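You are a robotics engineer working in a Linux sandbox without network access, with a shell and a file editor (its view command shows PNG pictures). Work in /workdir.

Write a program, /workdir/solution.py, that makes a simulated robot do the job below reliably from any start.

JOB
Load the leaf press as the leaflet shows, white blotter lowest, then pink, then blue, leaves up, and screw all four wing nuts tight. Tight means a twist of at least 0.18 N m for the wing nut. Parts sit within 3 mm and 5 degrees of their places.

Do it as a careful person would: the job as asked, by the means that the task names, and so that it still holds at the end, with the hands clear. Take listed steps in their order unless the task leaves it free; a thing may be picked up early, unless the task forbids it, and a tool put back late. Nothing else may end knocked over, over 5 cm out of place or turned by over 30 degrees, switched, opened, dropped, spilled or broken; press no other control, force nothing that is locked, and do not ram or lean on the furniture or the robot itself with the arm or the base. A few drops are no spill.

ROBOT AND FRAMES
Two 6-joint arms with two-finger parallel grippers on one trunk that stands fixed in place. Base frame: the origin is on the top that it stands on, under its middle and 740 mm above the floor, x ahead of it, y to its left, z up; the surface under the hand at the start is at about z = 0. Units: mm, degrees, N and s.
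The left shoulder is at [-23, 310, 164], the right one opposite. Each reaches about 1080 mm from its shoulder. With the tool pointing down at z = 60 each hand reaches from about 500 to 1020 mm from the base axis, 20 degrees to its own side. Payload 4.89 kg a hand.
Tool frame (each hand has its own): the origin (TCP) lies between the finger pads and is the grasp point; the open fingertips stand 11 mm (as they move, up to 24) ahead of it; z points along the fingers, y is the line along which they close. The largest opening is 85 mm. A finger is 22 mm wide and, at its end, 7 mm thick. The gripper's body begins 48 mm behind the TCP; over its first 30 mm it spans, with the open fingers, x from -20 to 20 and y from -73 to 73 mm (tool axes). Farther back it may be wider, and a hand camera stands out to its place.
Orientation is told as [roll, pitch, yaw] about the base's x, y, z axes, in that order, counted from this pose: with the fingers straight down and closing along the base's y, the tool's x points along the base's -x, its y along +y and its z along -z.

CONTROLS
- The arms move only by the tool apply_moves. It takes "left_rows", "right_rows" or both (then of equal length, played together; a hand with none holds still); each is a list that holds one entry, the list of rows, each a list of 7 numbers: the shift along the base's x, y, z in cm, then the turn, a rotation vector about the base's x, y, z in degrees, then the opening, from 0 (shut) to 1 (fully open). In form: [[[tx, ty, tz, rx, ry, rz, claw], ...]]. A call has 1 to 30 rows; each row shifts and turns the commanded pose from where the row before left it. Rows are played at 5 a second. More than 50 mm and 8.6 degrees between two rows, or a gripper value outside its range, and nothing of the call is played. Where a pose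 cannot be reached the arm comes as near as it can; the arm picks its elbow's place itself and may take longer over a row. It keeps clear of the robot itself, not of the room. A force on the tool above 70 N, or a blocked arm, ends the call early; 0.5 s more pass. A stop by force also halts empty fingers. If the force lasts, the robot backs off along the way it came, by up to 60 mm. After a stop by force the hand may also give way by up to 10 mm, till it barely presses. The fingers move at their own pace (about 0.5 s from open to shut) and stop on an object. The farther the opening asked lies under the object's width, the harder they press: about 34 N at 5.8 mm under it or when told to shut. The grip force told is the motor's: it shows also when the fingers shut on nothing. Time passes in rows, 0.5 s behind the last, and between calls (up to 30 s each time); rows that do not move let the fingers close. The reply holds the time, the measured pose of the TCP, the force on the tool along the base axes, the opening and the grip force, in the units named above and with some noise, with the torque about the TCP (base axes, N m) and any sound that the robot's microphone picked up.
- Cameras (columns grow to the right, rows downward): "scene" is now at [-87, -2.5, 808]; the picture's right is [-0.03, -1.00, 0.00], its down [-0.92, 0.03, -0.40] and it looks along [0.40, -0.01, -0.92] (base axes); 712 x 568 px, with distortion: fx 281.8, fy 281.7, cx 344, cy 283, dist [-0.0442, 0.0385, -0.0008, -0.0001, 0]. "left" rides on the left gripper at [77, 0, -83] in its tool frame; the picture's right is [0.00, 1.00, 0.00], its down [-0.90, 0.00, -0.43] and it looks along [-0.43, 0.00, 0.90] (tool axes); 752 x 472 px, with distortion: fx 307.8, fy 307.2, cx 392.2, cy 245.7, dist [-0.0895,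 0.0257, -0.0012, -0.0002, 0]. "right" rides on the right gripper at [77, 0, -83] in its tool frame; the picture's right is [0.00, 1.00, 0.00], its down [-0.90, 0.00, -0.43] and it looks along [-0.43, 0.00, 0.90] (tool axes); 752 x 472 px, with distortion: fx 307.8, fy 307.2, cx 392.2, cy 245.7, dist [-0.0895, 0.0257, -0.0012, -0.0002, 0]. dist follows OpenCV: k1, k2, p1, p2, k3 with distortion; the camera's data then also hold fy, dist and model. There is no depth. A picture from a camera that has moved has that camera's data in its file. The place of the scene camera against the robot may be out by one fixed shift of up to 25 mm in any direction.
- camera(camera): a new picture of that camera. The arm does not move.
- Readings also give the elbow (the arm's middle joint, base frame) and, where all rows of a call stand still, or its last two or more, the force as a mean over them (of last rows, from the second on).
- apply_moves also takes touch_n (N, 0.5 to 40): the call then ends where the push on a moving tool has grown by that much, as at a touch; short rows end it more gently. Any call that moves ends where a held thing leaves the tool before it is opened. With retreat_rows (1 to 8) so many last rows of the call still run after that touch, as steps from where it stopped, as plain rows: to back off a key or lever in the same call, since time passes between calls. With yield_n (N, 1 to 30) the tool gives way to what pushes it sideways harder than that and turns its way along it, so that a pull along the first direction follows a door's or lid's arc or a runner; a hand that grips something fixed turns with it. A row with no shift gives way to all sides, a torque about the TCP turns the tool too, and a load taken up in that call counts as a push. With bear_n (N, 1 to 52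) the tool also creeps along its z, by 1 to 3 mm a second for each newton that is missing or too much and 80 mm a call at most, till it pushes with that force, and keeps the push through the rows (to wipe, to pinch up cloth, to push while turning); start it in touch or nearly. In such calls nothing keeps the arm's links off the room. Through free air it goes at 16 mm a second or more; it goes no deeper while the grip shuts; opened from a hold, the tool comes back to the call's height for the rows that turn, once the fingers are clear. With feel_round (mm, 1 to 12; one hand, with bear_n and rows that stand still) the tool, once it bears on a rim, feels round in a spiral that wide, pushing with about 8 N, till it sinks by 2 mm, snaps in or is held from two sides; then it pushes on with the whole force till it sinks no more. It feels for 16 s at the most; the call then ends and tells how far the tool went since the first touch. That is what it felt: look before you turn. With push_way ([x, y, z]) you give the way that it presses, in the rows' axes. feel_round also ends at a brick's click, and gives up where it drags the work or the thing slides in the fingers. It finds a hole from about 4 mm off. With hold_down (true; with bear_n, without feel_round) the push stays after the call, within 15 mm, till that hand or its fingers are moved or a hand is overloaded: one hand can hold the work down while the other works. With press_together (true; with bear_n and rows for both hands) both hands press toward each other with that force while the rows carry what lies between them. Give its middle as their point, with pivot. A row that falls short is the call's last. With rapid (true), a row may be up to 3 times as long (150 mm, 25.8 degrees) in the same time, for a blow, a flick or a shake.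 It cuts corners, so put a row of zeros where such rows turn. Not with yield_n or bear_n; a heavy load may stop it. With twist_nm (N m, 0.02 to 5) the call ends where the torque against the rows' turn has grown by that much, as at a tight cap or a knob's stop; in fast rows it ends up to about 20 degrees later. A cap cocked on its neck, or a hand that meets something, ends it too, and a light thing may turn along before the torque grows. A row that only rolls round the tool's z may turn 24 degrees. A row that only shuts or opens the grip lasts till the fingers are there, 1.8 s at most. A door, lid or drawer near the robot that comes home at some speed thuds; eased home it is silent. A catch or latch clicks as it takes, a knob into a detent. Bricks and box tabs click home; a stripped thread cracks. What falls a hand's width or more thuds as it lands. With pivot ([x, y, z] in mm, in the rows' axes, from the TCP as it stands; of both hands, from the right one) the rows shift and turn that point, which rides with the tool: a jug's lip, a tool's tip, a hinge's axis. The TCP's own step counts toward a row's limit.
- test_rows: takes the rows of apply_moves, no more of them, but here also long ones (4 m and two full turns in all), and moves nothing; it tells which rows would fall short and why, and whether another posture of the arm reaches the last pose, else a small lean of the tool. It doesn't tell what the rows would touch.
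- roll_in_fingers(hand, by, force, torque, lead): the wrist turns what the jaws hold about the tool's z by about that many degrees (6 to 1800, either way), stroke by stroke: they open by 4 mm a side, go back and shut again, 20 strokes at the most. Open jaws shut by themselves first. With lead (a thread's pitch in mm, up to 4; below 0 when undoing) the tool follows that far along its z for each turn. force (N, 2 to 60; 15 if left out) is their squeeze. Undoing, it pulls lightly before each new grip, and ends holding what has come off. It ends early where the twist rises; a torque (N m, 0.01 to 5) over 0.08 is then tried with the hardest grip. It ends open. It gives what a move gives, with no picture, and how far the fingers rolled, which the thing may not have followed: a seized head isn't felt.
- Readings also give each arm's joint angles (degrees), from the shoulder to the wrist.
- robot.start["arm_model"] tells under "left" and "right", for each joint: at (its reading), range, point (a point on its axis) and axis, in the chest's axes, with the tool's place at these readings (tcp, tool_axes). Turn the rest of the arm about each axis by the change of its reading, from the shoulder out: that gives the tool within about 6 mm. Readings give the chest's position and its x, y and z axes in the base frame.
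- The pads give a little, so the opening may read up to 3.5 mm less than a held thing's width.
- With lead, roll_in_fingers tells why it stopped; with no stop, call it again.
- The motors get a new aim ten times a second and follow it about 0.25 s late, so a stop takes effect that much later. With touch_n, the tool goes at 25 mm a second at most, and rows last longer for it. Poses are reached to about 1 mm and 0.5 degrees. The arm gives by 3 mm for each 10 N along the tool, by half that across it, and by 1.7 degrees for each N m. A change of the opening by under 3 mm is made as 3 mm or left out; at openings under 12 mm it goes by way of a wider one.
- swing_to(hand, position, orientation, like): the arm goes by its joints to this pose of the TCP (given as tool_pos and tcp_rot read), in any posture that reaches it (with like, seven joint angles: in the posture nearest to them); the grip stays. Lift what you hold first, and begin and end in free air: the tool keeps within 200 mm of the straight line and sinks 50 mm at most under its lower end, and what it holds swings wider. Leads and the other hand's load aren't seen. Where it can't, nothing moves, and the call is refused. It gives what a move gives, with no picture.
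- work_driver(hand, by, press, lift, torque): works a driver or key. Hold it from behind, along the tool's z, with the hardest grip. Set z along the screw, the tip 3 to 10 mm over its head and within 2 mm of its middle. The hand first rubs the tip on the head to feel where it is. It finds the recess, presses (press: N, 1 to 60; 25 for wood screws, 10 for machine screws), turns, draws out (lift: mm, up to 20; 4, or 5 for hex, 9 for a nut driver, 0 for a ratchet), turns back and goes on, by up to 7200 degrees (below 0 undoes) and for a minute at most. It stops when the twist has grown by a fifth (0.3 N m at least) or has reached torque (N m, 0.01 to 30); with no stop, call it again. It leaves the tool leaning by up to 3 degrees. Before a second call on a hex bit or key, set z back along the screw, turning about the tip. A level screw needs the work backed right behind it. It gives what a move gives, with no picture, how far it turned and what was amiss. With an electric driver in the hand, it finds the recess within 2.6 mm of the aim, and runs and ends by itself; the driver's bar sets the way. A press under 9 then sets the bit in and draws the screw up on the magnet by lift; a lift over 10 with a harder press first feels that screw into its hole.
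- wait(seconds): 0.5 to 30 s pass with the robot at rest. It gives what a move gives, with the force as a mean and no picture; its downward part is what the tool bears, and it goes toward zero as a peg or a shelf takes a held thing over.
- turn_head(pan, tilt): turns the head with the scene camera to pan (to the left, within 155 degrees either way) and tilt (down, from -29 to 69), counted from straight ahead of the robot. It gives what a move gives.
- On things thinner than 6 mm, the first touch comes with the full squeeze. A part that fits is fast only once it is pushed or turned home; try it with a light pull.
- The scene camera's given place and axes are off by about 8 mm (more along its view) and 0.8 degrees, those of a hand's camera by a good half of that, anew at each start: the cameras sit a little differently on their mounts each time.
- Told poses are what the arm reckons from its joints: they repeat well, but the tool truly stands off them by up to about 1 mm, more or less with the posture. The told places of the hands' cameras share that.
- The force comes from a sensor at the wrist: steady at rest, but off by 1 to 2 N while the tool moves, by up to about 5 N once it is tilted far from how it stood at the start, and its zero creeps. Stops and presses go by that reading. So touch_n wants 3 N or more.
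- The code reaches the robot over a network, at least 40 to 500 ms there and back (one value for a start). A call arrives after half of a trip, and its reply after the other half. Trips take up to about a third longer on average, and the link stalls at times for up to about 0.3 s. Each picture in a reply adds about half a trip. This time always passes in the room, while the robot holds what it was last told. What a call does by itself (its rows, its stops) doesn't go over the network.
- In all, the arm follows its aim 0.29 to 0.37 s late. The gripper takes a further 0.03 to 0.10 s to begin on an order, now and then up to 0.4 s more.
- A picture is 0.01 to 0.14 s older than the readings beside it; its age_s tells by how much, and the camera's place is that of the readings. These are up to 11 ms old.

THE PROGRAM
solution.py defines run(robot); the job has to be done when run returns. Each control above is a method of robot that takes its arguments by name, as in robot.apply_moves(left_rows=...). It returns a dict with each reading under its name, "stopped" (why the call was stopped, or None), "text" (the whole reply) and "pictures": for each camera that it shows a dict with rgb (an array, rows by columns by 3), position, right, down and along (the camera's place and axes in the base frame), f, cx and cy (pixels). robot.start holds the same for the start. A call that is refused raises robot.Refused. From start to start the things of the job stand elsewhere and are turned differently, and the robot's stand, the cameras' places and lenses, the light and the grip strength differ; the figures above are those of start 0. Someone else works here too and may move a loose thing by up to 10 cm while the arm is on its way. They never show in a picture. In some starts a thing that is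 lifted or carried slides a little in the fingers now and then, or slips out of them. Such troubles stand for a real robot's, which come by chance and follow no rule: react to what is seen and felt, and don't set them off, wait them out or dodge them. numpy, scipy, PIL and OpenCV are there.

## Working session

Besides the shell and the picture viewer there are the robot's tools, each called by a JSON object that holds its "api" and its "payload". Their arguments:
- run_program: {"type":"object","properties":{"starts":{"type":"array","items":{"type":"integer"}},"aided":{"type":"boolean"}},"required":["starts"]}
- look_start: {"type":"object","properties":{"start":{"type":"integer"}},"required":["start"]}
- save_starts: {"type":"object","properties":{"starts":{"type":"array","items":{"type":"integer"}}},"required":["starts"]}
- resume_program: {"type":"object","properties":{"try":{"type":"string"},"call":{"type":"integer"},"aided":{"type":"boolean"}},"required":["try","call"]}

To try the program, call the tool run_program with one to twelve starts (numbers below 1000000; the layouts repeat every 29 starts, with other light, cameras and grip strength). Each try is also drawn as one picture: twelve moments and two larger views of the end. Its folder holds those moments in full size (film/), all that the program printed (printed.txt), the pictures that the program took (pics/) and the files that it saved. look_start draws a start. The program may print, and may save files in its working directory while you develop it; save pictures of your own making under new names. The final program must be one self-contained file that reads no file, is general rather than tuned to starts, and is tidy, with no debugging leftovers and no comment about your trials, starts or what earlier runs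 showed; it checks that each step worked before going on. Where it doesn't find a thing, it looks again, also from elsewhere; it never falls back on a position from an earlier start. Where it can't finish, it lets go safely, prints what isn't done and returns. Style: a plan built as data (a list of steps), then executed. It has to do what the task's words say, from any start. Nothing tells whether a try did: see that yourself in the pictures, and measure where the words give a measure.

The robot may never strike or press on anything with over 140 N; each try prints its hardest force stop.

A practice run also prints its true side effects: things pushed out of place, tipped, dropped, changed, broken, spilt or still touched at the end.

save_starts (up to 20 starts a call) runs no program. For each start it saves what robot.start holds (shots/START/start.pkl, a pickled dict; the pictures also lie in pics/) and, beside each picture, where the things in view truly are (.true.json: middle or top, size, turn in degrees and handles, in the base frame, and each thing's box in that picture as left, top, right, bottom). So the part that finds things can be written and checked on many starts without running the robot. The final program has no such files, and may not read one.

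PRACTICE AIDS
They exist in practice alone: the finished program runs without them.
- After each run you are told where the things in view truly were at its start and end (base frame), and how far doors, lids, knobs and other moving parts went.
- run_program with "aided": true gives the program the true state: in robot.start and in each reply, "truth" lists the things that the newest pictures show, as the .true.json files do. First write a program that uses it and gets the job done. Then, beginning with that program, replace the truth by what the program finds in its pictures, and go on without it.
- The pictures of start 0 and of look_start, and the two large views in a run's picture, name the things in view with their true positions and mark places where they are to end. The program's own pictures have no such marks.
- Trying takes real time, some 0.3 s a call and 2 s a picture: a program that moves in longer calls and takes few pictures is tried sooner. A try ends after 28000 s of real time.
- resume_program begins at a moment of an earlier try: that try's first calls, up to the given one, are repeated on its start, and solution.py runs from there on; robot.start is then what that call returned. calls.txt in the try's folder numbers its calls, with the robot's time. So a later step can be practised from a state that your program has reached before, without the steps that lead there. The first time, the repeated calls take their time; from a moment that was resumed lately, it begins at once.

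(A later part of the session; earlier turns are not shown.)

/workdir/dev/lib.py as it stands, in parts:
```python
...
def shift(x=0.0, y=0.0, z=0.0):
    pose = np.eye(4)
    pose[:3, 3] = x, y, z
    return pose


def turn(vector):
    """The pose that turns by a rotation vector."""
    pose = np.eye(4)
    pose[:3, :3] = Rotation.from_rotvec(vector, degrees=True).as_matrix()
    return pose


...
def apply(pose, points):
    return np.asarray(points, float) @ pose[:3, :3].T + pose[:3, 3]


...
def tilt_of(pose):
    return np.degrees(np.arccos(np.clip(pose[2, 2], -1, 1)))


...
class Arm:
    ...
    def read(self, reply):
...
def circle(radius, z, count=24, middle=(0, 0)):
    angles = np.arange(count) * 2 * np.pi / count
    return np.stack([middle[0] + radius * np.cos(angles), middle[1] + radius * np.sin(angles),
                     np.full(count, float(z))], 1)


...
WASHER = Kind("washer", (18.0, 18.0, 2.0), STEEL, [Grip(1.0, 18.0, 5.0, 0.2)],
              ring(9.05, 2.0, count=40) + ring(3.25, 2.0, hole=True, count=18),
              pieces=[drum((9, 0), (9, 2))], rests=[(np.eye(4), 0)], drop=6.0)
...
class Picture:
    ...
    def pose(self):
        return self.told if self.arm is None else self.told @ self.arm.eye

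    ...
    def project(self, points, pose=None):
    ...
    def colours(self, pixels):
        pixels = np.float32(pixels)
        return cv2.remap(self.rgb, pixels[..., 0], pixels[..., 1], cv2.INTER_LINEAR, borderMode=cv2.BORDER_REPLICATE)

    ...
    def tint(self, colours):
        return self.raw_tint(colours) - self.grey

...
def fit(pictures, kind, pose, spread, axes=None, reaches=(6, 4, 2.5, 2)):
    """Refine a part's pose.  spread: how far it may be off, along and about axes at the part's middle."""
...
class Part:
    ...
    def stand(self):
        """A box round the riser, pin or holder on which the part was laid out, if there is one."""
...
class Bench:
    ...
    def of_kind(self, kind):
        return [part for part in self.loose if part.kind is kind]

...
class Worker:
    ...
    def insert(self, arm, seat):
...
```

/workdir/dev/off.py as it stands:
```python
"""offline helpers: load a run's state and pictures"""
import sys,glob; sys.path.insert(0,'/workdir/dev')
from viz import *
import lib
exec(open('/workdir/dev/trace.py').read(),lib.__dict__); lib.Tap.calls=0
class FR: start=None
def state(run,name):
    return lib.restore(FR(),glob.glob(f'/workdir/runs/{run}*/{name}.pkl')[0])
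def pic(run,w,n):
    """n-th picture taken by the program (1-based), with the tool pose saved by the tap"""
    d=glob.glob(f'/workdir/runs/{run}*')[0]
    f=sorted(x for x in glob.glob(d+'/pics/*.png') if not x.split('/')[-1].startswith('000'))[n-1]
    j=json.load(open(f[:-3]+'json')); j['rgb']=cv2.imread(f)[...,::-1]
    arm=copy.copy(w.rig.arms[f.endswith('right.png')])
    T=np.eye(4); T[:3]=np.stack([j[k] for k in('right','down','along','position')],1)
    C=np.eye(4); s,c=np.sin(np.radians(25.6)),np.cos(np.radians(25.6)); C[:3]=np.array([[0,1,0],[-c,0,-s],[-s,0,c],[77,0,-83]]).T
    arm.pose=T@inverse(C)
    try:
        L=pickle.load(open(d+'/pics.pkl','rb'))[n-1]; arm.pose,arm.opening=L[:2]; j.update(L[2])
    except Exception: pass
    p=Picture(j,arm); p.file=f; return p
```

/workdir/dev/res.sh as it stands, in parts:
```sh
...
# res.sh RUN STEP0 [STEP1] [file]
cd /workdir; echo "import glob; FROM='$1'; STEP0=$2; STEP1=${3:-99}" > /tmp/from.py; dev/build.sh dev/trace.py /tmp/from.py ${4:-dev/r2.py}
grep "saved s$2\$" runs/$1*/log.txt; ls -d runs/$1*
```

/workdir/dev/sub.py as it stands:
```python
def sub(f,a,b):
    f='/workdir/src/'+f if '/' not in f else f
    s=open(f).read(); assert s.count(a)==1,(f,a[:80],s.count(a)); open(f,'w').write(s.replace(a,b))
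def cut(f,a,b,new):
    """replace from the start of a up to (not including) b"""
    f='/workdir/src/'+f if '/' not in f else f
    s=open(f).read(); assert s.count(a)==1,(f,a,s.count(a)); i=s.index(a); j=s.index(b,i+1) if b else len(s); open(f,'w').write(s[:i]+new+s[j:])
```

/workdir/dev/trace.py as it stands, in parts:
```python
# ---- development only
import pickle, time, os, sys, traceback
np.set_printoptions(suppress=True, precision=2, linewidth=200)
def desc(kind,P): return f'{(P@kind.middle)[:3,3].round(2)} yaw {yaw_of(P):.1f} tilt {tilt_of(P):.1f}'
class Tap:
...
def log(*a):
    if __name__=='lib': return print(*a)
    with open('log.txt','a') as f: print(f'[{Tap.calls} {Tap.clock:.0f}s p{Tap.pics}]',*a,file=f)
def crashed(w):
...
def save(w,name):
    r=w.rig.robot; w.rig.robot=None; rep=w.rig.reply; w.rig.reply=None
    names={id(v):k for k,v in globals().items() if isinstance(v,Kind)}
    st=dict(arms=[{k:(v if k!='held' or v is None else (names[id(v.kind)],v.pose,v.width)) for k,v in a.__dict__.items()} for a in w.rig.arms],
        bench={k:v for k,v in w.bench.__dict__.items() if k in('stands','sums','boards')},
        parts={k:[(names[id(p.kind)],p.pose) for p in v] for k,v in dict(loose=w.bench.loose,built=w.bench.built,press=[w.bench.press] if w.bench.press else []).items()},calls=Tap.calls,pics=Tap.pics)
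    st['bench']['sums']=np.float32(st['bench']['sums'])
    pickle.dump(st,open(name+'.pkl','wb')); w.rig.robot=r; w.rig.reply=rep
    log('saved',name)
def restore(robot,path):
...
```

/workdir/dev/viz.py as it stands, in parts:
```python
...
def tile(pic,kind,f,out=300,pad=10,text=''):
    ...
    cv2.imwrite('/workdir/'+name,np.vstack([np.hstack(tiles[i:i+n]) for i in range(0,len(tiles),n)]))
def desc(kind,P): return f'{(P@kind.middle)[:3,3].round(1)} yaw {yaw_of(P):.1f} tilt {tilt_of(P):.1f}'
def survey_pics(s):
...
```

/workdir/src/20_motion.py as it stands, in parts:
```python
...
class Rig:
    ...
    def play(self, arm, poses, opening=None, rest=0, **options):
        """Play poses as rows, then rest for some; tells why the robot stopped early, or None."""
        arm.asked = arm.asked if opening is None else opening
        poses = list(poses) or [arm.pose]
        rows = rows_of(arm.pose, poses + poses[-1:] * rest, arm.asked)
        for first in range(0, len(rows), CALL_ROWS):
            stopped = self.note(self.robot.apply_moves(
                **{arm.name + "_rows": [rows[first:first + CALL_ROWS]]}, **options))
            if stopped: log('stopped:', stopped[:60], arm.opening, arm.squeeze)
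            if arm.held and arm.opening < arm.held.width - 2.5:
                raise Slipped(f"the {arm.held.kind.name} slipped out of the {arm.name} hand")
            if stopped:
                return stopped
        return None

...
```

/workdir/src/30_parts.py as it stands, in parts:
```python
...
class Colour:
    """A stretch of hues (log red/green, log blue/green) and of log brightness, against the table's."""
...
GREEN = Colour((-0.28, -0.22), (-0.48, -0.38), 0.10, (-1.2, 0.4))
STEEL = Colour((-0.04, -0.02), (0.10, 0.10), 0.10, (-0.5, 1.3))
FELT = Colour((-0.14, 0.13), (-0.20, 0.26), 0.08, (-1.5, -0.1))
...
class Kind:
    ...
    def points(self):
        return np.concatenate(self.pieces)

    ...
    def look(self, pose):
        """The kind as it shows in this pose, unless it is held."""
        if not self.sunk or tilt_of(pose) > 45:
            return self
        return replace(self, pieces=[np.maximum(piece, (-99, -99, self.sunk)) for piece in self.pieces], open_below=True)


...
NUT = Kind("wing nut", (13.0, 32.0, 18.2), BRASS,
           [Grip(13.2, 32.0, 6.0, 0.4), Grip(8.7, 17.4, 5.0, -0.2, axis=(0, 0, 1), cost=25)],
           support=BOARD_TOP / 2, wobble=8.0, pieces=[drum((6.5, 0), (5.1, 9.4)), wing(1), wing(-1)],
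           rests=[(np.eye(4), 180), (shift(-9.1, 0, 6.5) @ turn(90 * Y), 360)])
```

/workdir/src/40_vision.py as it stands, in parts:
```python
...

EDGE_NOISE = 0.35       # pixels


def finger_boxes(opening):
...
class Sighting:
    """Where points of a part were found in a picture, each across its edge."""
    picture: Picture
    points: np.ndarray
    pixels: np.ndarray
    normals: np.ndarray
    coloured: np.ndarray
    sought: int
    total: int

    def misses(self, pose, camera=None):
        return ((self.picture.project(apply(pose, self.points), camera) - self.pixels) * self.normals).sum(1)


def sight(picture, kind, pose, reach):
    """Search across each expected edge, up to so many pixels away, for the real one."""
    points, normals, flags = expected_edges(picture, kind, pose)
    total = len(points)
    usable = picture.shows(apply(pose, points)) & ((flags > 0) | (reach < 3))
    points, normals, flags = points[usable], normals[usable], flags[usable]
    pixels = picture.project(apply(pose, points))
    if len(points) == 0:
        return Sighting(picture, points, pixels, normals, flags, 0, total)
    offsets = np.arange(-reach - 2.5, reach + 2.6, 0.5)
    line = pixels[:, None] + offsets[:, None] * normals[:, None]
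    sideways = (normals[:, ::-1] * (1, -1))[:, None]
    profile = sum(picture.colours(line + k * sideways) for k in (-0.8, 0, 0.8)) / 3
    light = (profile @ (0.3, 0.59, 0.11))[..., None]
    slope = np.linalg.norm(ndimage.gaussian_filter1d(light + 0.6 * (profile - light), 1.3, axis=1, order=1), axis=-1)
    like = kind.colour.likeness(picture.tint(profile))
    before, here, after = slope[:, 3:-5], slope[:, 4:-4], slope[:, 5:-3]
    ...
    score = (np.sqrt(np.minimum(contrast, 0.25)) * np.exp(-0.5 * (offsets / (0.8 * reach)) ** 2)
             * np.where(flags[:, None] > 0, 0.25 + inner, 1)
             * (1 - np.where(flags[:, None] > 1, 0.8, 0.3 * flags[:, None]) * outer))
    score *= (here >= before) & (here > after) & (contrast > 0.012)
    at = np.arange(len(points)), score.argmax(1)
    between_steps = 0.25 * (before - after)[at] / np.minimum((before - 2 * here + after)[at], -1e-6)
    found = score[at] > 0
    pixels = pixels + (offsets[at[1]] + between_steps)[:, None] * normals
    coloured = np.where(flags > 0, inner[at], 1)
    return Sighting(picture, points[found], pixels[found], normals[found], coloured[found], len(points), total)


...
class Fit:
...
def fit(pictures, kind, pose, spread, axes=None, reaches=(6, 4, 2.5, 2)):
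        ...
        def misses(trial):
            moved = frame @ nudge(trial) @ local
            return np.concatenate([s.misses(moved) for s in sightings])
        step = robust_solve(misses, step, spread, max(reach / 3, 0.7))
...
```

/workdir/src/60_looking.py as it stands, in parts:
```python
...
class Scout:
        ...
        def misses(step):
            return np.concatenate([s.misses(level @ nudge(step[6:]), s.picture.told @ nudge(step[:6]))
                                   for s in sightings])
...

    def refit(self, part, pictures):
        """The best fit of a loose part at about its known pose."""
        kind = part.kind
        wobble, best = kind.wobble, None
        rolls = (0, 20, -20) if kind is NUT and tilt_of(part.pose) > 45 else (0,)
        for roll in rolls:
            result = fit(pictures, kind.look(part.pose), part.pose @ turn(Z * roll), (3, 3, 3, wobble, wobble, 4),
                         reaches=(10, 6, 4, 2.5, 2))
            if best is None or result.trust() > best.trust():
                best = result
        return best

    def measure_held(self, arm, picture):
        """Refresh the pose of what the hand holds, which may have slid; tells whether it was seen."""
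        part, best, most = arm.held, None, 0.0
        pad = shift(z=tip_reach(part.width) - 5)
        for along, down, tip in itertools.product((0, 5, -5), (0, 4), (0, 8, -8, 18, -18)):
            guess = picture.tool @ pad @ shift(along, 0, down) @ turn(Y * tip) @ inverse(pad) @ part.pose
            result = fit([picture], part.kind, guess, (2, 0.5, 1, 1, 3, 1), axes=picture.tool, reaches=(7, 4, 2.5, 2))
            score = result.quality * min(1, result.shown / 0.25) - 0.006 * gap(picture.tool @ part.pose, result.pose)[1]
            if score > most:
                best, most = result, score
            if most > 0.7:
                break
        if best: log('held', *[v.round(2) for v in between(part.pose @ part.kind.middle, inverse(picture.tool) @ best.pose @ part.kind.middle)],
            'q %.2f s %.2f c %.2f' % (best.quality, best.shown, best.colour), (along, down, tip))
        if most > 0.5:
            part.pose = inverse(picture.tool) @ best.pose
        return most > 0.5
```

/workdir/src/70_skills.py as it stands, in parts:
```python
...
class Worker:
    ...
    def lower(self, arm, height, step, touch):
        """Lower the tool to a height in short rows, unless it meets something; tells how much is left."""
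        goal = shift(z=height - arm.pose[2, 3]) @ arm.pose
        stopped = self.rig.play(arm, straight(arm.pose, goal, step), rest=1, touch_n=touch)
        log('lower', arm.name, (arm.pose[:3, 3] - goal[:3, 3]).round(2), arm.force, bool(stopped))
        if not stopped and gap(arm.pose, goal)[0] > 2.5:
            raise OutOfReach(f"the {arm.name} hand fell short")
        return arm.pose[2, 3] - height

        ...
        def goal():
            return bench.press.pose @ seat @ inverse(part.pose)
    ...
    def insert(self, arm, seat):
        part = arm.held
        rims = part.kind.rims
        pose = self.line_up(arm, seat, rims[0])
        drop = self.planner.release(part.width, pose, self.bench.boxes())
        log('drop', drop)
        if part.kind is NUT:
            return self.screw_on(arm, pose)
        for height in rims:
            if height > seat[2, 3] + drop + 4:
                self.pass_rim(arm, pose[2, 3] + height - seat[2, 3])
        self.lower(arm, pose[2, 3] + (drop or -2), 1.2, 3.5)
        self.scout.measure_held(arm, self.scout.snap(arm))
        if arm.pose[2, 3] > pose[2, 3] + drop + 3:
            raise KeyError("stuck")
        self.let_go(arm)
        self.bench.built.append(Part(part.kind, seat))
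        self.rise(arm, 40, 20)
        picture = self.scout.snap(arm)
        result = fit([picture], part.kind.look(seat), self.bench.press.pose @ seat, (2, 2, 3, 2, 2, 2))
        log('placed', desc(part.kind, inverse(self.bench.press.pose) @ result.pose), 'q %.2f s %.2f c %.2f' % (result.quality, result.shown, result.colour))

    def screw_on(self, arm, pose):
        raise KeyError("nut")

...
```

{"api": "resume_program", "payload": {"try": "022_start3", "call": 57}}

```text
start 3: the program ran to its end; ended at 931 s after 324 calls; force stops 0; side effects: none; picture: runs/025_start3/film.png
truly, at the start (base frame, mm): leaf press base middle [346.0, 243.0, 34.0], turned 87.0 degrees; end stop middle [293.0, 476.0, 29.0], turned -86.0 degrees; end stop middle [251.0, 449.0, 29.0], turned -86.0 degrees; ivy blotter middle [411.0, 482.0, 16.0], turned 4.0 degrees; drying card middle [435.0, -154.0, 16.0], turned 0.0 degrees; fern blotter middle [400.0, 658.0, 16.0], turned 4.0 degrees; drying card middle [434.0, 22.0, 16.0], turned 0.0 degrees; willow blotter middle [405.0, 570.0, 16.0], turned 4.0 degrees; drying card middle [434.0, -66.0, 16.0], turned 0.0 degrees; pressing plate middle [261.0, 602.0, 19.0], turned -86.0 degrees; clamp batten middle [268.0, 12.0, 12.0], turned 175.0 degrees; clamp batten middle [124.0, -56.0, 6.0], turned -83.0 degrees; wide washer middle [189.0, 660.0, 15.0], turned -86.0 degrees; wide washer middle [192.0, 611.0, 15.0], turned -86.0 degrees; wide washer middle [196.0, 561.0, 15.0], turned -86.0 degrees; wide washer middle [199.0, 511.0, 15.0], turned -86.0 degrees
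truly, at the end (base frame, mm): leaf press base middle [346.0, 243.0, 34.0], turned 87.0 degrees; end stop middle [341.0, 158.0, 25.0], turned 3.0 degrees; pressing plate middle [346.0, 242.0, 39.0], turned -93.0 degrees; clamp batten middle [343.0, 193.0, 49.0], turned -3.0 degrees; wide washer middle [189.0, 660.0, 15.0], turned -86.0 degrees; wide washer middle [192.0, 610.0, 15.0], turned -86.0 degrees; wide washer middle [196.0, 561.0, 15.0], turned -86.0 degrees; wide washer middle [199.0, 511.0, 15.0], turned -86.0 degrees; wing nut middle [251.0, -117.0, 12.0], turned -97.0 degrees; wing nut middle [308.0, -121.0, 12.0], turned -12.0 degrees; wing nut middle [91.0, 38.0, 7.0], turned -175.0 degrees; wing nut middle [174.0, 36.0, 7.0], turned -38.0 degrees; parts board middle [336.0, 565.0, 9.0], turned -86.0 degrees
Trouble('it did not work') @ place:1705
```

```bash
cd /workdir; cut -c1-150 runs/025*/log.txt | sed 's/^\[[0-9]* //; s/  */ /g'
```

```text
0s p0] STEP 1 place the end stop at (86.0, 0.0)
0s p0] move [251.44 448.14 27.64] yaw -0.0 tilt 0.1 left -10 False True
215s p1] seen 1 [249.5 447.26 26.01] yaw -0.6 tilt 0.3 q 1.00 s 1.00 c 0.97
218s p2] seen 2 [251.13 448.29 28.33] yaw -0.2 tilt 1.3 q 0.73 s 1.00 c 0.90
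223s p2] lower left [0. 0. 0.65] [ 0.4 -0.3 0.4] False
225s p2] gripped 7.9 24.7 [ 0.8 -0.4 0.8] [-0.06 0.34 0.65]
239s p3] press [345.87 242.92 6.97] yaw 86.8 tilt 0.1 q 0.93 s 0.46 c 0.98
239s p3] held [-0.98 -0.33 -0.1 ] [ 0.65 -0.51 -0.07] q 0.72 s 0.41 c 0.53 (0, 0, 0)
242s p4] held [-0.32 0.06 0.15] [-0.12 0.59 0.03] q 0.78 s 0.41 c 0.48 (0, 0, 0)
242s p4] press [345.8 242.89 6.83] yaw 86.9 tilt 0.0 q 0.92 s 0.46 c 0.77
244s p4] lined [-0.29 -0.39 0.23] [-0.09 -0.06 -0.11]
244s p4] drop 0.0
250s p4] lower left [0. 0.1 0.03] [ 1. -0.9 0. ] False
252s p4] stopped: stopped in row 9 (left hand): the force on the tool changed 7.9 24.6
252s p4] lower left [0.3 0. 1.53] [ 0.7 -0.9 0. ] True
252s p5] held [-4.05 0.15 3.76] [ 0.54 -19.27 -0.02] q 0.83 s 0.32 c 0.37 (0, 4, -18)
258s p6] placed [85.05 -0.18 22.27] yaw -0.1 tilt 0.2 q 1.00 s 1.00 c 0.87
261s p6] saved s2
261s p6] STEP 2 place the end stop at (-86.0, 0.0)
261s p6] move [293.84 474.88 27.62] yaw -0.0 tilt 0.2 left 0 False True
271s p7] seen 1 [292.04 476.29 27.2 ] yaw -0.4 tilt 0.2 q 0.91 s 1.00 c 0.80
274s p8] seen 2 [292.81 475.47 28.13] yaw -1.5 tilt 0.4 q 0.81 s 1.00 c 0.67
279s p8] lower left [ 0.1 -0.1 -0.41] [0.1 0.5 0. ] False
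281s p8] gripped 7.9 23.6 [ 0.1 0.5 -0.1] [ 0.43 -0.3 -0.31]
293s p9] press [345.49 243.13 7.05] yaw 87.0 tilt 0.0 q 0.94 s 0.59 c 0.94
293s p9] held [-0.6 -0.01 -0.03] [ 0.37 -0.43 0.01] q 0.89 s 0.27 c 0.31 (0, 0, 0)
296s p10] held [0.38 0.11 0.05] [ 0.13 0.35 -0.01] q 0.75 s 0.28 c 0.25 (0, 0, 0)
296s p10] press [345.4 243.18 6.74] yaw 87.0 tilt 0.0 q 0.93 s 0.59 c 0.93
296s p10] lined [-0.01 -0.15 0.27] [ 0.16 0.18 -0.25]
296s p10] drop 0.0
302s p10] lower left [ 0. -0.2 -0.13] [-0.1 0. 0.2] False
305s p10] lower left [ 0.1 -0.1 1.07] [-0.2 0.2 3.4] False
305s p11] held [-2.41 0.04 -0.4 ] [-0.06 -7.7 -0.01] q 1.00 s 0.24 c 0.33 (0, 0, -8)
311s p12] placed [-86.56 0.06 23.13] yaw 0.0 tilt 0.3 q 0.96 s 1.00 c 0.98
313s p12] saved s3
313s p12] STEP 3 place the white blotter at (0, 0)
313s p12] move [411. 482.63 17.39] yaw 3.9 tilt 1.3 left 0 False True
317s p13] seen 1 [410.44 481.63 16.84] yaw 4.1 tilt 0.5 q 1.00 s 0.77 c 0.94
321s p14] seen 2 [410.46 481.42 16.17] yaw 4.1 tilt 1.1 q 0.92 s 1.00 c 0.43
328s p14] lower left [-0.2 -0.2 -0.15] [ 0.1 0. -0.2] False
330s p14] gripped 58.1 18.8 [ 0.2 -0.2 -0.2] [-0.63 -0.74 -0.15]
336s p15] press [345.46 243.31 6.48] yaw 87.0 tilt 0.0 q 0.97 s 0.41 c 0.99
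336s p15] held [-0.08 0.22 -0.42] [ 1.03 0.01 -0.24] q 0.94 s 0.88 c 0.73 (0, 0, 0)
340s p16] held [ 0.26 -0.14 -0.17] [ 1.06 0.03 -0.11] q 0.93 s 0.88 c 0.79 (0, 0, 0)
340s p16] press [345.53 243.21 6.4 ] yaw 86.9 tilt 0.0 q 0.76 s 0.41 c 0.97
342s p16] lined [0.55 0.35 0.38] [-0.25 0.23 0.04]
342s p16] drop 3.934667348564293
347s p16] lower left [ 0. 0.1 -0.62] [-0.1 0. 0. ] False
354s p16] lower left [ 0.2 -0.1 -0.82] [-0.1 0.1 0. ] False
360s p16] lower left [ 0.2 -0.4 -0.25] [-0.2 0.1 0.8] False
360s p17] held [-0.6 -0.17 -0.18] [0.07 0.08 0.01] q 1.00 s 0.88 c 0.57 (0, 0, 0)
366s p18] placed [ 0.33 -0.65 16.33] yaw -0.0 tilt 0.0 q 1.00 s 1.00 c 0.71
368s p18] saved s4
368s p18] STEP 4 place the drying card at (0, 0)
368s p18] move [433.24 22.69 18.41] yaw 0.5 tilt 0.5 left 0 False True
372s p19] seen 1 [433.29 22.26 17.05] yaw 0.4 tilt 0.1 q 0.99 s 0.76 c 0.89
376s p20] seen 2 [433.37 22.26 16.74] yaw 0.5 tilt 0.2 q 0.93 s 1.00 c 0.46
382s p20] lower left [-0.3 0. -0.02] [ 0.1 0. -0.3] False
384s p20] gripped 58.1 17.9 [ 0.3 -0.2 0.3] [ 0.03 -0.12 0.18]
390s p21] press [345.81 243.22 6.47] yaw 86.9 tilt 0.0 q 0.93 s 0.41 c 0.99
390s p21] held [0.08 0.14 0.68] [ 0.84 -0.15 0.01] q 0.95 s 0.87 c 0.82 (0, 0, 0)
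393s p22] held [ 0.07 -0.13 -0.05] [ 0.48 -0.02 -0.05] q 0.94 s 0.88 c 0.91 (0, 0, 0)
393s p22] press [345.85 243.07 6.41] yaw 86.9 tilt 0.0 q 0.96 s 0.41 c 0.95
396s p22] lined [-0.15 0.27 0.1 ] [-0.15 -0.01 0.05]
396s p22] drop 1.6561195112628475
401s p22] lower left [-0.3 0.1 0.3] [ 0. 0.1 -0.3] False
406s p22] lower left [-0.3 0. -0.1] [ 0.2 -0.1 0.1] False
412s p22] lower left [ 0.5 0. -0.76] [0.3 0.4 2. ] False
412s p23] held [ 0.02 0.24 -0.24] [0.08 0.04 0.07] q 0.82 s 0.87 c 0.80 (0, 0, 0)
418s p24] placed [ 0.15 0.15 19.87] yaw 0.1 tilt 0.3 q 0.76 s 1.00 c 0.90
420s p24] saved s5
420s p24] STEP 5 place the pink blotter at (0, 0)
420s p24] move [398.54 656.77 17.97] yaw 4.2 tilt 0.8 left 0 False True
425s p25] seen 1 [397.96 656.99 17.38] yaw 4.2 tilt 0.2 q 1.00 s 0.76 c 0.98
428s p26] seen 2 [398.63 656.77 16.21] yaw 4.1 tilt 0.8 q 0.91 s 1.00 c 0.88
434s p26] lower left [-0.1 -0.2 0.21] [ 0.1 -0.1 0. ] False
436s p26] gripped 58.1 18.7 [ 0.5 -0.4 -0.1] [-0.01 -0.41 0.31]
443s p27] press [345.71 243.29 6.39] yaw 86.9 tilt 0.0 q 0.99 s 0.41 c 0.99
443s p27] held [ 0.15 0.13 -0.33] [ 1.83 0.06 -0.2 ] q 1.00 s 0.87 c 0.91 (0, 0, 0)
446s p28] held [-0.45 0.16 -0.1 ] [ 0.51 -0.05 -0.07] q 0.93 s 0.87 c 0.96 (0, 0, 0)
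446s p28] press [345.7 243.29 6.43] yaw 86.9 tilt 0.0 q 0.91 s 0.41 c 0.98
448s p28] lined [ 0.17 -0.17 -0.56] [0.02 0.06 0.28]
448s p28] drop 3.1386224896158588
454s p28] lower left [ 0.2 0.1 -0.36] [0.1 0.1 0.2] False
459s p28] lower left [-0.5 -0.1 -0.26] [-0.1 0. -0.2] False
463s p28] lower left [ 0.1 -0.4 -0.2] [0.2 0.2 0.2] False
463s p29] held [ 0.18 -0.3 0.22] [-0.48 -0. 0.06] q 0.92 s 0.88 c 0.86 (0, 0, 0)
469s p30] placed [-1.04 -0.09 23.02] yaw 0.2 tilt 0.1 q 0.97 s 1.00 c 0.97
471s p30] saved s6
471s p30] STEP 6 place the drying card at (0, 0)
471s p30] move [434.12 -66.12 16.49] yaw 0.3 tilt 0.4 left 0 False True
475s p31] seen 1 [433.82 -65.75 16.89] yaw 0.4 tilt 0.4 q 0.99 s 0.77 c 0.79
479s p32] seen 2 [433.73 -65.85 16.4 ] yaw 0.5 tilt 0.3 q 0.99 s 1.00 c 0.46
482s p32] lower left [ 0.2 -0.3 0.22] [-0.3 0. -0.6] False
483s p32] gripped 58.1 18.2 [-0.3 0. -0.4] [ 0.67 -0.3 0.42]
490s p33] press [345.66 243.26 6.51] yaw 86.9 tilt 0.0 q 0.95 s 0.41 c 0.99
490s p33] held [ 0.57 -0.26 -0.38] [ 1.23 -0.18 -0.22] q 0.89 s 0.88 c 0.81 (0, 0, 0)
494s p34] held [-0.37 0.35 -0.11] [ 1.31 -0.06 -0.05] q 0.93 s 0.88 c 0.92 (0, 0, 0)
494s p34] press [345.63 243.17 6.54] yaw 86.9 tilt 0.0 q 0.95 s 0.41 c 0.95
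499s p34] lined [-0.27 -0.6 -0.33] [-0.07 -0.04 0.17]
499s p34] drop 3.1680232481567785
504s p34] lower left [-0.4 -0.1 0.57] [ 0.3 0.2 -0.2] False
511s p34] lower left [ 0.3 0. -0.63] [ 0.2 0.3 -0.4] False
515s p34] lower left [ 0.1 -0.2 0.01] [ 0.5 0. -0.3] False
515s p35] held [-0.01 0.03 0.15] [ 0.84 0.02 -0. ] q 0.90 s 0.88 c 0.79 (0, 0, 0)
521s p36] placed [-1.03 -0.22 26.19] yaw 0.1 tilt 0.5 q 0.82 s 1.00 c 0.91
523s p36] saved s7
523s p36] STEP 7 place the blue blotter at (0, 0)
523s p36] move [403.69 569.36 16.04] yaw 3.9 tilt 1.1 left 0 False True
527s p37] seen 1 [403.54 569.49 17.55] yaw 4.3 tilt 0.6 q 1.00 s 0.77 c 0.90
530s p38] seen 2 [404.69 569.05 15.86] yaw 4.1 tilt 1.0 q 0.98 s 1.00 c 0.47
538s p38] lower left [-0.1 0.2 0.07] [ 0.2 0.3 -0.2] False
540s p38] gripped 58.1 18.9 [-0.2 -0.1 -0.2] [ 0.13 -0.13 0.17]
546s p39] press [345.83 243.22 6.36] yaw 86.9 tilt 0.0 q 0.96 s 0.41 c 1.00
546s p39] held [ 0.63 -0.04 -0.16] [1.45 0.02 0.09] q 0.99 s 0.87 c 0.59 (0, 0, 0)
550s p40] held [-0.18 0.35 -0.06] [ 0.34 -0.12 -0.07] q 0.98 s 0.87 c 0.70 (0, 0, 0)
550s p40] press [345.55 243.18 6.65] yaw 86.9 tilt 0.1 q 0.96 s 0.41 c 0.96
552s p40] lined [-0.2 0.39 -0.06] [ 0.22 0.1 -0.05]
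552s p40] drop 2.793668047522811
557s p40] lower left [-0.3 0. -0.26] [ 0.3 -0.1 -0.3] False
564s p40] lower left [ 0. -0.1 -0.06] [-0.5 -0.3 -0.1] False
568s p40] lower left [ 0.6 0.1 -0.16] [-0.1 0. 0. ] False
568s p41] held [ 0.02 0.18 -0.04] [-0.07 -0.02 -0.04] q 0.98 s 0.87 c 0.46 (0, 0, 0)
574s p42] placed [ 0.46 -0.36 29.87] yaw 0.1 tilt 0.3 q 0.99 s 1.00 c 0.59
576s p42] saved s8
576s p42] STEP 8 place the drying card at (0, 0)
576s p42] move [ 434.31 -153.81 16.73] yaw 0.2 tilt 0.2 left 0 False True
580s p43] seen 1 [ 434.05 -153.77 16.9 ] yaw 0.5 tilt 0.0 q 1.00 s 0.77 c 0.79
583s p44] seen 2 [ 434.2 -153.93 16.32] yaw 0.5 tilt 0.5 q 0.96 s 1.00 c 0.68
586s p44] lower left [-0.2 0.3 0.5] [ 0.2 -0.3 -0.1] False
588s p44] gripped 58.1 19.1 [ 0. -0.2 0.1] [-0.2 0.5 0.5]
595s p45] press [345.75 243.43 6.54] yaw 86.9 tilt 0.0 q 0.96 s 0.41 c 0.99
595s p45] held [ 0.42 0. -0.33] [ 1.1 -0.12 -0.25] q 0.92 s 0.87 c 0.83 (0, 0, 0)
598s p46] held [-0.04 -0.05 0.14] [ 0.1 -0.03 -0.06] q 0.95 s 0.87 c 0.89 (0, 0, 0)
598s p46] press [345.83 243.28 6.47] yaw 86.9 tilt 0.0 q 0.96 s 0.41 c 0.94
600s p46] lined [-0.22 0.42 -0.46] [-0.2 0.12 0.16]
600s p46] drop 2.111808578514026
606s p46] lower left [ 0.2 0. -0.36] [-0.2 -0.2 -0.1] False
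611s p46] lower left [-0.2 -0.2 -0.36] [-0.1 -0.1 -0.3] False
614s p46] lower left [0.5 0.2 0.13] [ 0.3 0. -0.2] False
614s p47] held [0.32 0.16 0.29] [0.43 0.05 0.02] q 0.90 s 0.87 c 0.78 (0, 0, 0)
620s p48] placed [ 0.21 0.02 32.94] yaw 0.2 tilt 0.2 q 0.87 s 1.00 c 0.93
622s p48] saved s9
622s p48] STEP 9 place the pressing plate at (0, 0)
622s p48] move [260.24 600.91 16.25] yaw 94.1 tilt 0.7 left 0 False True
626s p49] seen 1 [261.53 601.95 16.15] yaw 94.2 tilt 0.4 q 0.97 s 0.78 c 0.98
630s p50] seen 2 [260.89 601.24 17.87] yaw 94.2 tilt 0.9 q 0.78 s 1.00 c 0.95
637s p50] lower left [-0.1 -0.1 -0.25] [-0.1 -0.4 0. ] False
639s p50] gripped 58.1 18.6 [ 0.2 -0.2 0.2] [-0.02 0.14 -0.05]
645s p51] press [345.61 243.47 6.35] yaw 86.9 tilt 0.0 q 0.97 s 0.41 c 0.98
645s p51] held [0.15 0.25 5.74] [-0.06 -0.18 -0.21] q 0.93 s 0.87 c 0.77 (0, 4, 0)
649s p52] held [-0.97 -0.25 0.24] [-0.21 0.16 0.01] q 0.97 s 0.88 c 0.71 (0, 0, 0)
649s p52] press [345.65 243.37 6.31] yaw 86.9 tilt 0.0 q 0.97 s 0.42 c 0.95
654s p52] lined [-0.3 -0.34 -0.21] [-0.28 -0.62 0.07]
654s p52] drop 0.0
659s p52] lower left [ 0.3 -0.1 0.19] [ 0.2 -0.3 -0.9] False
665s p52] lower left [ 0.3 0.1 -0.21] [ 0.2 -0.1 -1.4] False
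668s p52] stopped: stopped in row 10 (left hand): the force on the tool changed 58.1 18.0
668s p52] lower left [ 0.2 -0.1 0.79] [-0.2 -0.1 1.3] True
668s p53] held [ 0.28 0.27 -0.07] [ 0.31 -0.03 0. ] q 0.95 s 0.87 c 0.65 (0, 0, 0)
674s p54] placed [-0.6 -0.07 38. ] yaw 0.1 tilt 0.2 q 0.94 s 1.00 c 0.69
676s p54] saved s10
676s p54] STEP 10 place the clamp batten at (50, 0)
676s p54] move [268.99 11.66 9.55] yaw -4.7 tilt 0.8 left 0 False True
680s p55] seen 1 [268.01 10.99 10.33] yaw -4.3 tilt 1.6 q 0.99 s 1.00 c 0.97
684s p56] seen 2 [268.01 11.23 10.85] yaw -4.7 tilt 0.8 q 0.81 s 1.00 c 0.96
688s p56] lower left [-0.2 -0.2 -0.28] [ 0. -0.3 -0.3] False
690s p56] gripped 22.1 19.3 [-0.2 -0.3 -0.3] [ 0.01 -0.26 -0.28]
697s p57] press [345.68 242.79 6.79] yaw 86.9 tilt 0.1 q 0.92 s 0.42 c 0.99
697s p57] held [ 0.52 -0.6 -0.78] [-0.21 0.59 -0.18] q 0.86 s 0.81 c 0.94 (0, 0, 0)
700s p58] held [ 0.52 -0.12 -0.95] [-0.1 0.59 0.01] q 0.84 s 0.80 c 0.89 (0, 0, 0)
700s p58] press [345.54 242.85 6.68] yaw 87.0 tilt 0.1 q 0.91 s 0.46 c 0.92
705s p58] lined [ 0.07 0.94 -0.31] [-0.27 0.2 -0.09]
705s p58] drop 0.6333389912235319
712s p58] lower left [0. 0.2 0.39] [ 0.1 -0.2 -0.5] False
717s p58] lower left [-0.5 -0.2 -0.45] [ 0.2 -0.1 -0.5] False
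717s p59] held [ 0.21 0.37 -0.68] [0.4 0.6 0.08] q 0.77 s 0.80 c 0.85 (0, 0, 0)
722s p60] placed [50.68 0.79 50.71] yaw -90.3 tilt 0.8 q 0.77 s 1.00 c 0.93
724s p60] saved s11
724s p60] STEP 11 place the clamp batten at (-50, 0)
724s p60] move [126.64 -55.19 8.5 ] yaw 97.6 tilt 0.1 left 0 False True
728s p61] seen 1 [124.65 -55.62 6.72] yaw 97.5 tilt 2.1 q 0.97 s 1.00 c 0.97
732s p62] seen 2 [124.13 -55.52 5.58] yaw 97.6 tilt 0.9 q 0.87 s 1.00 c 0.96
740s p62] lower left [ 0. -0.1 0.09] [0.1 0.1 0.2] False
742s p62] gripped 22.1 17.2 [0.2 0.1 0. ] [ 0.34 -0.24 0.19]
749s p63] press [345.62 243.02 6.34] yaw 86.9 tilt 0.0 q 1.00 s 0.49 c 0.91
749s p63] held [ 0.14 -0.44 0.38] [ 0.21 -0.28 0.1 ] q 0.89 s 0.81 c 0.86 (0, 0, 0)
752s p64] held [ 0.51 -0. -0.48] [0.1 0.04 0.05] q 0.89 s 0.81 c 0.85 (0, 0, 0)
752s p64] press [345.42 243.07 6.48] yaw 86.9 tilt 0.1 q 0.95 s 0.49 c 0.91
757s p64] lined [-0.31 -0.34 -0.6 ] [-0.02 0.03 -0.04]
757s p64] drop 0.0
762s p64] lower left [ 0. 0.1 -0.6] [-0.1 -0.5 -0.5] False
767s p64] lower left [-0.1 -0.1 1.2] [-0.2 0.1 2.4] False
767s p65] held [ 0.31 0.11 -0.24] [-0.03 0.4 -0.16] q 0.73 s 0.80 c 0.78 (0, 0, 0)
773s p66] placed [-50.31 0.17 49.65] yaw 90.1 tilt 1.2 q 0.75 s 1.00 c 0.86
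775s p66] saved s12
775s p66] STEP 12 place the washer at (50.0, 33.0)
775s p66] move [199.45 507.88 18.31] yaw -0.0 tilt 0.6 left -18 False True
784s p67] seen 1 [199.64 511.33 15.55] yaw 0.0 tilt 0.2 q 0.97 s 1.00 c 1.00
787s p68] seen 2 [199.09 510.21 14.16] yaw 0.0 tilt 1.0 q 0.64 s 1.00 c 0.01
787s p68] place the washer at (50.0, 33.0): the washer is not where it was
795s p69] candidate washer 1.0 [198.72 509.89 17.54] yaw -0.0 tilt 0.0
795s p69] move [198.72 509.89 17.54] yaw -0.0 tilt 0.0 left -18 False True
804s p70] seen 1 [199.58 511.47 16.23] yaw -0.0 tilt 0.5 q 0.95 s 1.00 c 1.00
807s p71] seen 2 [198.88 509.94 14.31] yaw -0.0 tilt 1.3 q 0.79 s 1.00 c 0.01
807s p71] place the washer at (50.0, 33.0): the washer is not where it was
815s p72] candidate washer 1.0 [198.67 509.6 17.48] yaw -0.0 tilt 0.0
815s p72] move [198.67 509.6 17.48] yaw -0.0 tilt 0.0 left -18 False True
824s p73] seen 1 [199.55 511.3 15.63] yaw -0.0 tilt 0.4 q 1.00 s 1.00 c 0.99
828s p74] seen 2 [199.11 510.36 14.45] yaw -0.1 tilt 1.3 q 0.76 s 1.00 c 0.01
828s p74] place the washer at (50.0, 33.0): the washer is not where it was
835s p75] candidate washer 1.0 [198.29 510. 16.7 ] yaw -0.0 tilt 0.0
835s p75] move [198.29 510. 16.7 ] yaw -0.0 tilt 0.0 left -18 False True
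844s p76] seen 1 [199.57 511.22 15.55] yaw -0.0 tilt 0.4 q 0.98 s 1.00 c 0.99
848s p77] seen 2 [199.33 510.68 14.9 ] yaw 0.0 tilt 0.8 q 0.88 s 1.00 c 0.01
848s p77] place the washer at (50.0, 33.0): the washer is not where it was
855s p78] candidate washer 1.0 [198.76 509.87 17.22] yaw -0.0 tilt 0.0
855s p78] move [198.76 509.87 17.22] yaw -0.0 tilt 0.0 left -18 False True
865s p79] seen 1 [199.85 511.47 16.11] yaw -0.0 tilt 0.3 q 0.97 s 1.00 c 1.00
868s p80] seen 2 [199.44 510.61 15.07] yaw -0.0 tilt 0.7 q 0.79 s 1.00 c 0.01
868s p80] place the washer at (50.0, 33.0): the washer is not where it was
876s p81] candidate washer 1.0 [198.55 509.95 16.89] yaw -0.0 tilt 0.0
876s p81] move [198.55 509.95 16.89] yaw -0.0 tilt 0.0 left -18 False True
885s p82] seen 1 [199.52 511.3 15.47] yaw -0.0 tilt 0.5 q 0.98 s 1.00 c 0.99
888s p83] seen 2 [198.97 510.12 14.02] yaw -0.1 tilt 1.4 q 0.57 s 1.00 c 0.01
888s p83] place the washer at (50.0, 33.0): the washer is not where it was
896s p84] candidate washer 1.0 [198.48 509.82 16.47] yaw -0.0 tilt 0.0
896s p84] move [198.48 509.82 16.47] yaw -0.0 tilt 0.0 left -18 False True
906s p85] seen 1 [199.46 511.35 15.69] yaw -0.0 tilt 0.5 q 0.98 s 1.00 c 1.00
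909s p86] seen 2 [199.03 510.43 14.52] yaw -0.0 tilt 1.0 q 0.72 s 1.00 c 0.01
909s p86] place the washer at (50.0, 33.0): the washer is not where it was
917s p87] candidate washer 1.0 [198.74 509.79 17. ] yaw -0.0 tilt 0.0
917s p87] move [198.74 509.79 17. ] yaw -0.0 tilt 0.0 left -18 False True
927s p88] seen 1 [199.69 511.35 16.01] yaw -0.0 tilt 0.5 q 1.00 s 1.00 c 0.99
930s p89] seen 2 [199.28 510.48 14.89] yaw -0.0 tilt 1.0 q 0.79 s 1.00 c 0.01
930s p89] place the washer at (50.0, 33.0): the washer is not where it was
930s p89] CRASH Trouble('it did not work') @ place:1705
930s p89] saved end
```

```bash
cd /workdir && export OMP_NUM_THREADS=1
grep "saved s12" runs/025*/log.txt; cat > /tmp/t.py <<'E'
import sys; sys.path.insert(0,'/workdir/dev')
from off import *
w=state('025','s12'); T=[]
part=min(w.bench.of_kind(WASHER),key=lambda p:p.pose[1,3]); part.pose=shift(199.3,511,14)
for n in (67,68,71):
    p=pic('025',w,n); f=fit([p],WASHER,part.pose,(3,3,.3,1,1,4)); T.append(tile(p,WASHER,f,400,25)); print(desc(WASHER,f.pose),p.grey)
    px=p.project(apply(f.pose,circle(6,2,6))); print(p.tint(p.colours(px[None]))[0])
T.append(cv2.resize(np.uint8(p.rgb[...,::-1]),(640,400)))
cv2.imwrite('/workdir/view/a.png',np.hstack(T))
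E
python3 /tmp/t.py
```

```text
[335 775s p66] saved s12
[199.4 510.9  15. ] yaw 0.0 tilt 0.5 [ 0.01 -0.12  4.8 ]
[[ 0.06  0.07 -0.12]
 [ 0.05  0.07 -0.09]
 [ 0.01  0.04 -0.14]
 [ 0.05  0.09 -0.2 ]
 [ 0.04  0.06 -0.14]
 [ 0.04  0.07 -0.07]]
[199.7 510.5  15. ] yaw 0.0 tilt 0.3 [ 0.01 -0.12  4.71]
[[-0.04 -0.13 -1.11]
 [-0.1  -0.14 -1.02]
 [-0.04 -0.08 -1.08]
 [-0.03 -0.16 -1.09]
 [-0.07 -0.09 -1.01]
 [ 0.01 -0.12 -1.14]]
[199.6 510.2  15. ] yaw 0.0 tilt 0.2 [ 0.01 -0.12  4.73]
[[-0.02 -0.17 -1.06]
 [ 0.04 -0.09 -1.17]
 [-0.01 -0.08 -1.14]
 [-0.03 -0.1  -1.09]
 [-0.03 -0.12 -0.99]
 [-0.08 -0.16 -1.22]]
```

View /workdir/view/a.png

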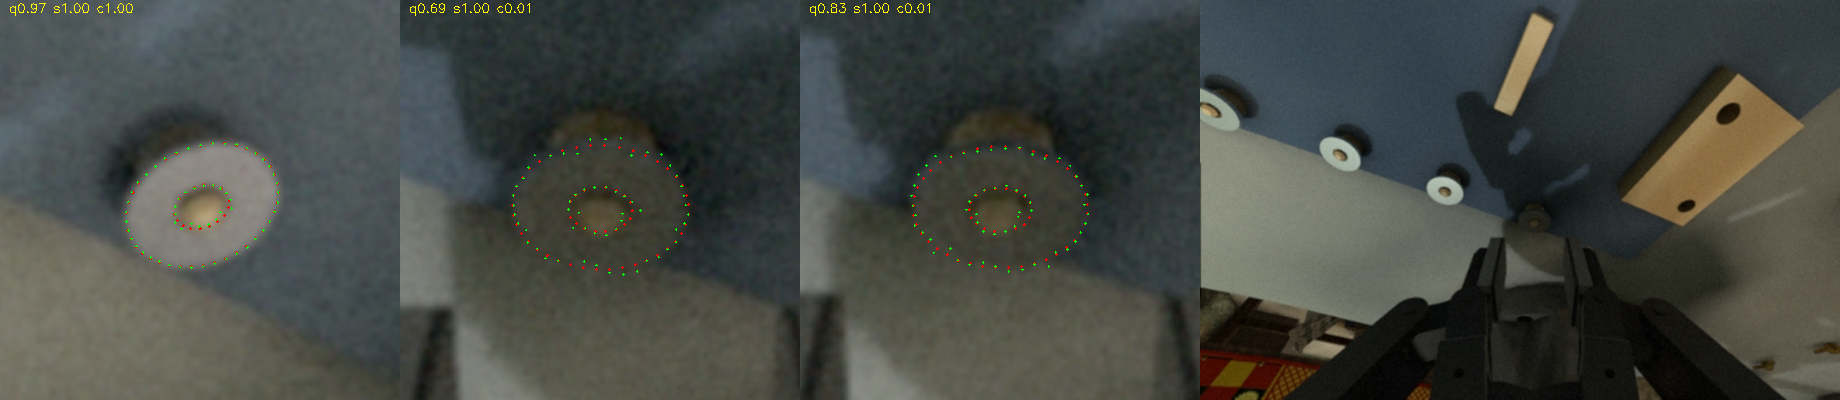

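```bash
cd /workdir && PYTHONPATH=dev python3 - <<'E'
from sub import *
sub('30_parts.py','STEEL = Colour((-0.04, -0.02), (0.10, 0.10), 0.10, (-0.5, 1.3))','STEEL = Colour((-0.04, -0.02), (0.10, 0.10), 0.10, (-0.5, 1.3), Colour((-0.05, -0.15), (0.10, 0.10), 0.10, (-1.6, -0.5)))')
sub('40_vision.py',"""    coloured: np.ndarray
    sought""","""    coloured: np.ndarray
    weights: np.ndarray     # faint edges count less
    sought""")
sub('40_vision.py',"return Sighting(picture, points, pixels, normals, flags, 0, total)","return Sighting(picture, points, pixels, normals, flags, flags, 0, total)")
sub('40_vision.py',"""    coloured = np.where(flags > 0, inner[at], 1)
    return Sighting(picture, points[found], pixels[found], normals[found], coloured[found], len(points), total)
""","""    columns = points, pixels, normals, np.where(flags > 0, inner[at], 1), here[at] / np.hypot(here[at], FAINT_EDGE)
    return Sighting(picture, *(column[found] for column in columns), len(points), total)
""")
sub('40_vision.py',"EDGE_NOISE = 0.35       # pixels\n","EDGE_NOISE = 0.35       # pixels\nFAINT_EDGE = 3.0        # grey levels in half a pixel\n")
sub('40_vision.py',"np.concatenate([s.misses(moved) for s in sightings])","np.concatenate([s.misses(moved) * s.weights for s in sightings])")
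cut('60_looking.py','    def refit(self','    def measure_held','''    def refit(self, part, pictures):
        """The best fit of a loose part at about its known pose."""
        kind, pose = part.kind, part.pose
        spread = np.array([3, 3, 3, kind.wobble, kind.wobble, 4])
        if part.stand() and abs(pose[2, 3] - kind.support) < 5:
            pose, spread[2] = shift(z=kind.support - pose[2, 3]) @ pose, 0.3
        rolls = (0, 20, -20) if kind is NUT and tilt_of(pose) > 45 else (0,)
        return max((fit(pictures, kind.look(pose), pose @ turn(Z * roll), spread, reaches=(10, 6, 4, 2.5, 2))
                    for roll in rolls), key=Fit.trust)

''')
sub('60_looking.py',"(2, 0.5, 1, 1, 3, 1), axes=picture.tool","(2, 0.3, 1, 0.3, 3, 0.5), axes=picture.tool")
sub('70_skills.py',"""        raise KeyError("nut")""","""        save(self, 'nut'); raise KeyError("nut")""")
sub('70_skills.py',"        log('lower', arm.name, (arm.pose[:3, 3] - goal[:3, 3]).round(2), arm.force, bool(stopped))\n","        if stopped: log('touch', (arm.pose[:3, 3] - goal[:3, 3]).round(2), arm.force)\n")
sub('20_motion.py',"            if stopped: log('stopped:', stopped[:60], arm.opening, arm.squeeze)\n","            if stopped and 'as was asked' not in stopped: log('stopped:', stopped[:120], arm.opening, arm.squeeze)\n")
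sub('70_skills.py',"        log('drop', drop)\n","")
s=open('dev/trace.py').read().replace("""print(f'[{Tap.calls} {Tap.clock:.0f}s p{Tap.pics}]',*a,file=f)""","""print(re.sub(' +',' ',' '.join(map(str,(f'{Tap.calls} p{Tap.pics}',)+a))).replace('[ ','[').replace(' ]',']'),file=f)""").replace("import pickle,","import re, pickle,").replace("precision=2","precision=1").replace("round(2)} yaw","round(1)} yaw").replace("log('saved',name)","log(f'{Tap.clock:.0f}s saved',name)")
open('dev/trace.py','w').write(s)
E
dev/res.sh 025_start3 12
```

```text
[335 775s p66] saved s12
runs/025_start3
```

{"api": "resume_program", "payload": {"try": "025_start3", "call": 335}}

```text
start 3: the program ran to its end; ended at 1049 s after 138 calls; force stops 0; side effects: press nut3 is still touched; picture: runs/026_start3/film.png
truly, at the start (base frame, mm): leaf press base middle [346.0, 243.0, 34.0], turned 87.0 degrees; end stop middle [293.0, 476.0, 29.0], turned -86.0 degrees; end stop middle [251.0, 449.0, 29.0], turned -86.0 degrees; ivy blotter middle [411.0, 482.0, 16.0], turned 4.0 degrees; drying card middle [435.0, -154.0, 16.0], turned 0.0 degrees; fern blotter middle [400.0, 658.0, 16.0], turned 4.0 degrees; drying card middle [434.0, 22.0, 16.0], turned 0.0 degrees; willow blotter middle [405.0, 570.0, 16.0], turned 4.0 degrees; drying card middle [434.0, -66.0, 16.0], turned 0.0 degrees; pressing plate middle [261.0, 602.0, 19.0], turned -86.0 degrees; clamp batten middle [268.0, 12.0, 12.0], turned 175.0 degrees; clamp batten middle [124.0, -56.0, 6.0], turned -83.0 degrees; wide washer middle [189.0, 660.0, 15.0], turned -86.0 degrees; wide washer middle [192.0, 611.0, 15.0], turned -86.0 degrees; wide washer middle [196.0, 561.0, 15.0], turned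 -86.0 degrees; wide washer middle [199.0, 511.0, 15.0], turned -86.0 degrees
truly, at the end (base frame, mm): leaf press base middle [346.0, 243.0, 34.0], turned 87.0 degrees; end stop middle [341.0, 158.0, 25.0], turned 3.0 degrees; ivy blotter middle [347.0, 244.0, 16.0], turned 87.0 degrees; drying card middle [434.0, -152.0, 16.0], turned -1.0 degrees; fern blotter middle [372.0, 361.0, 34.0], turned 55.0 degrees; drying card middle [346.0, 244.0, 19.0], turned 87.0 degrees; willow blotter middle [407.0, 568.0, 16.0], turned 7.0 degrees; drying card middle [434.0, -59.0, 16.0], turned -6.0 degrees; pressing plate middle [261.0, 602.0, 19.0], turned -86.0 degrees; clamp batten middle [279.0, -3.0, 12.0], turned 173.0 degrees; clamp batten middle [124.0, -56.0, 6.0], turned -83.0 degrees; wide washer middle [310.0, 195.0, 20.0], turned -119.0 degrees; wide washer middle [382.0, 291.0, 20.0], turned 10.0 degrees; wide washer middle [376.0, 191.0, 20.0], turned -122.0 degrees; wide washer middle [316.0, 295.0, 20.0], turned 122.0 degrees; wing nut middle [251.0, -117.0, 12.0], turned -97.0 degrees
KeyError('nut') @ place:1698 insert:1664 screw_on:1680
```

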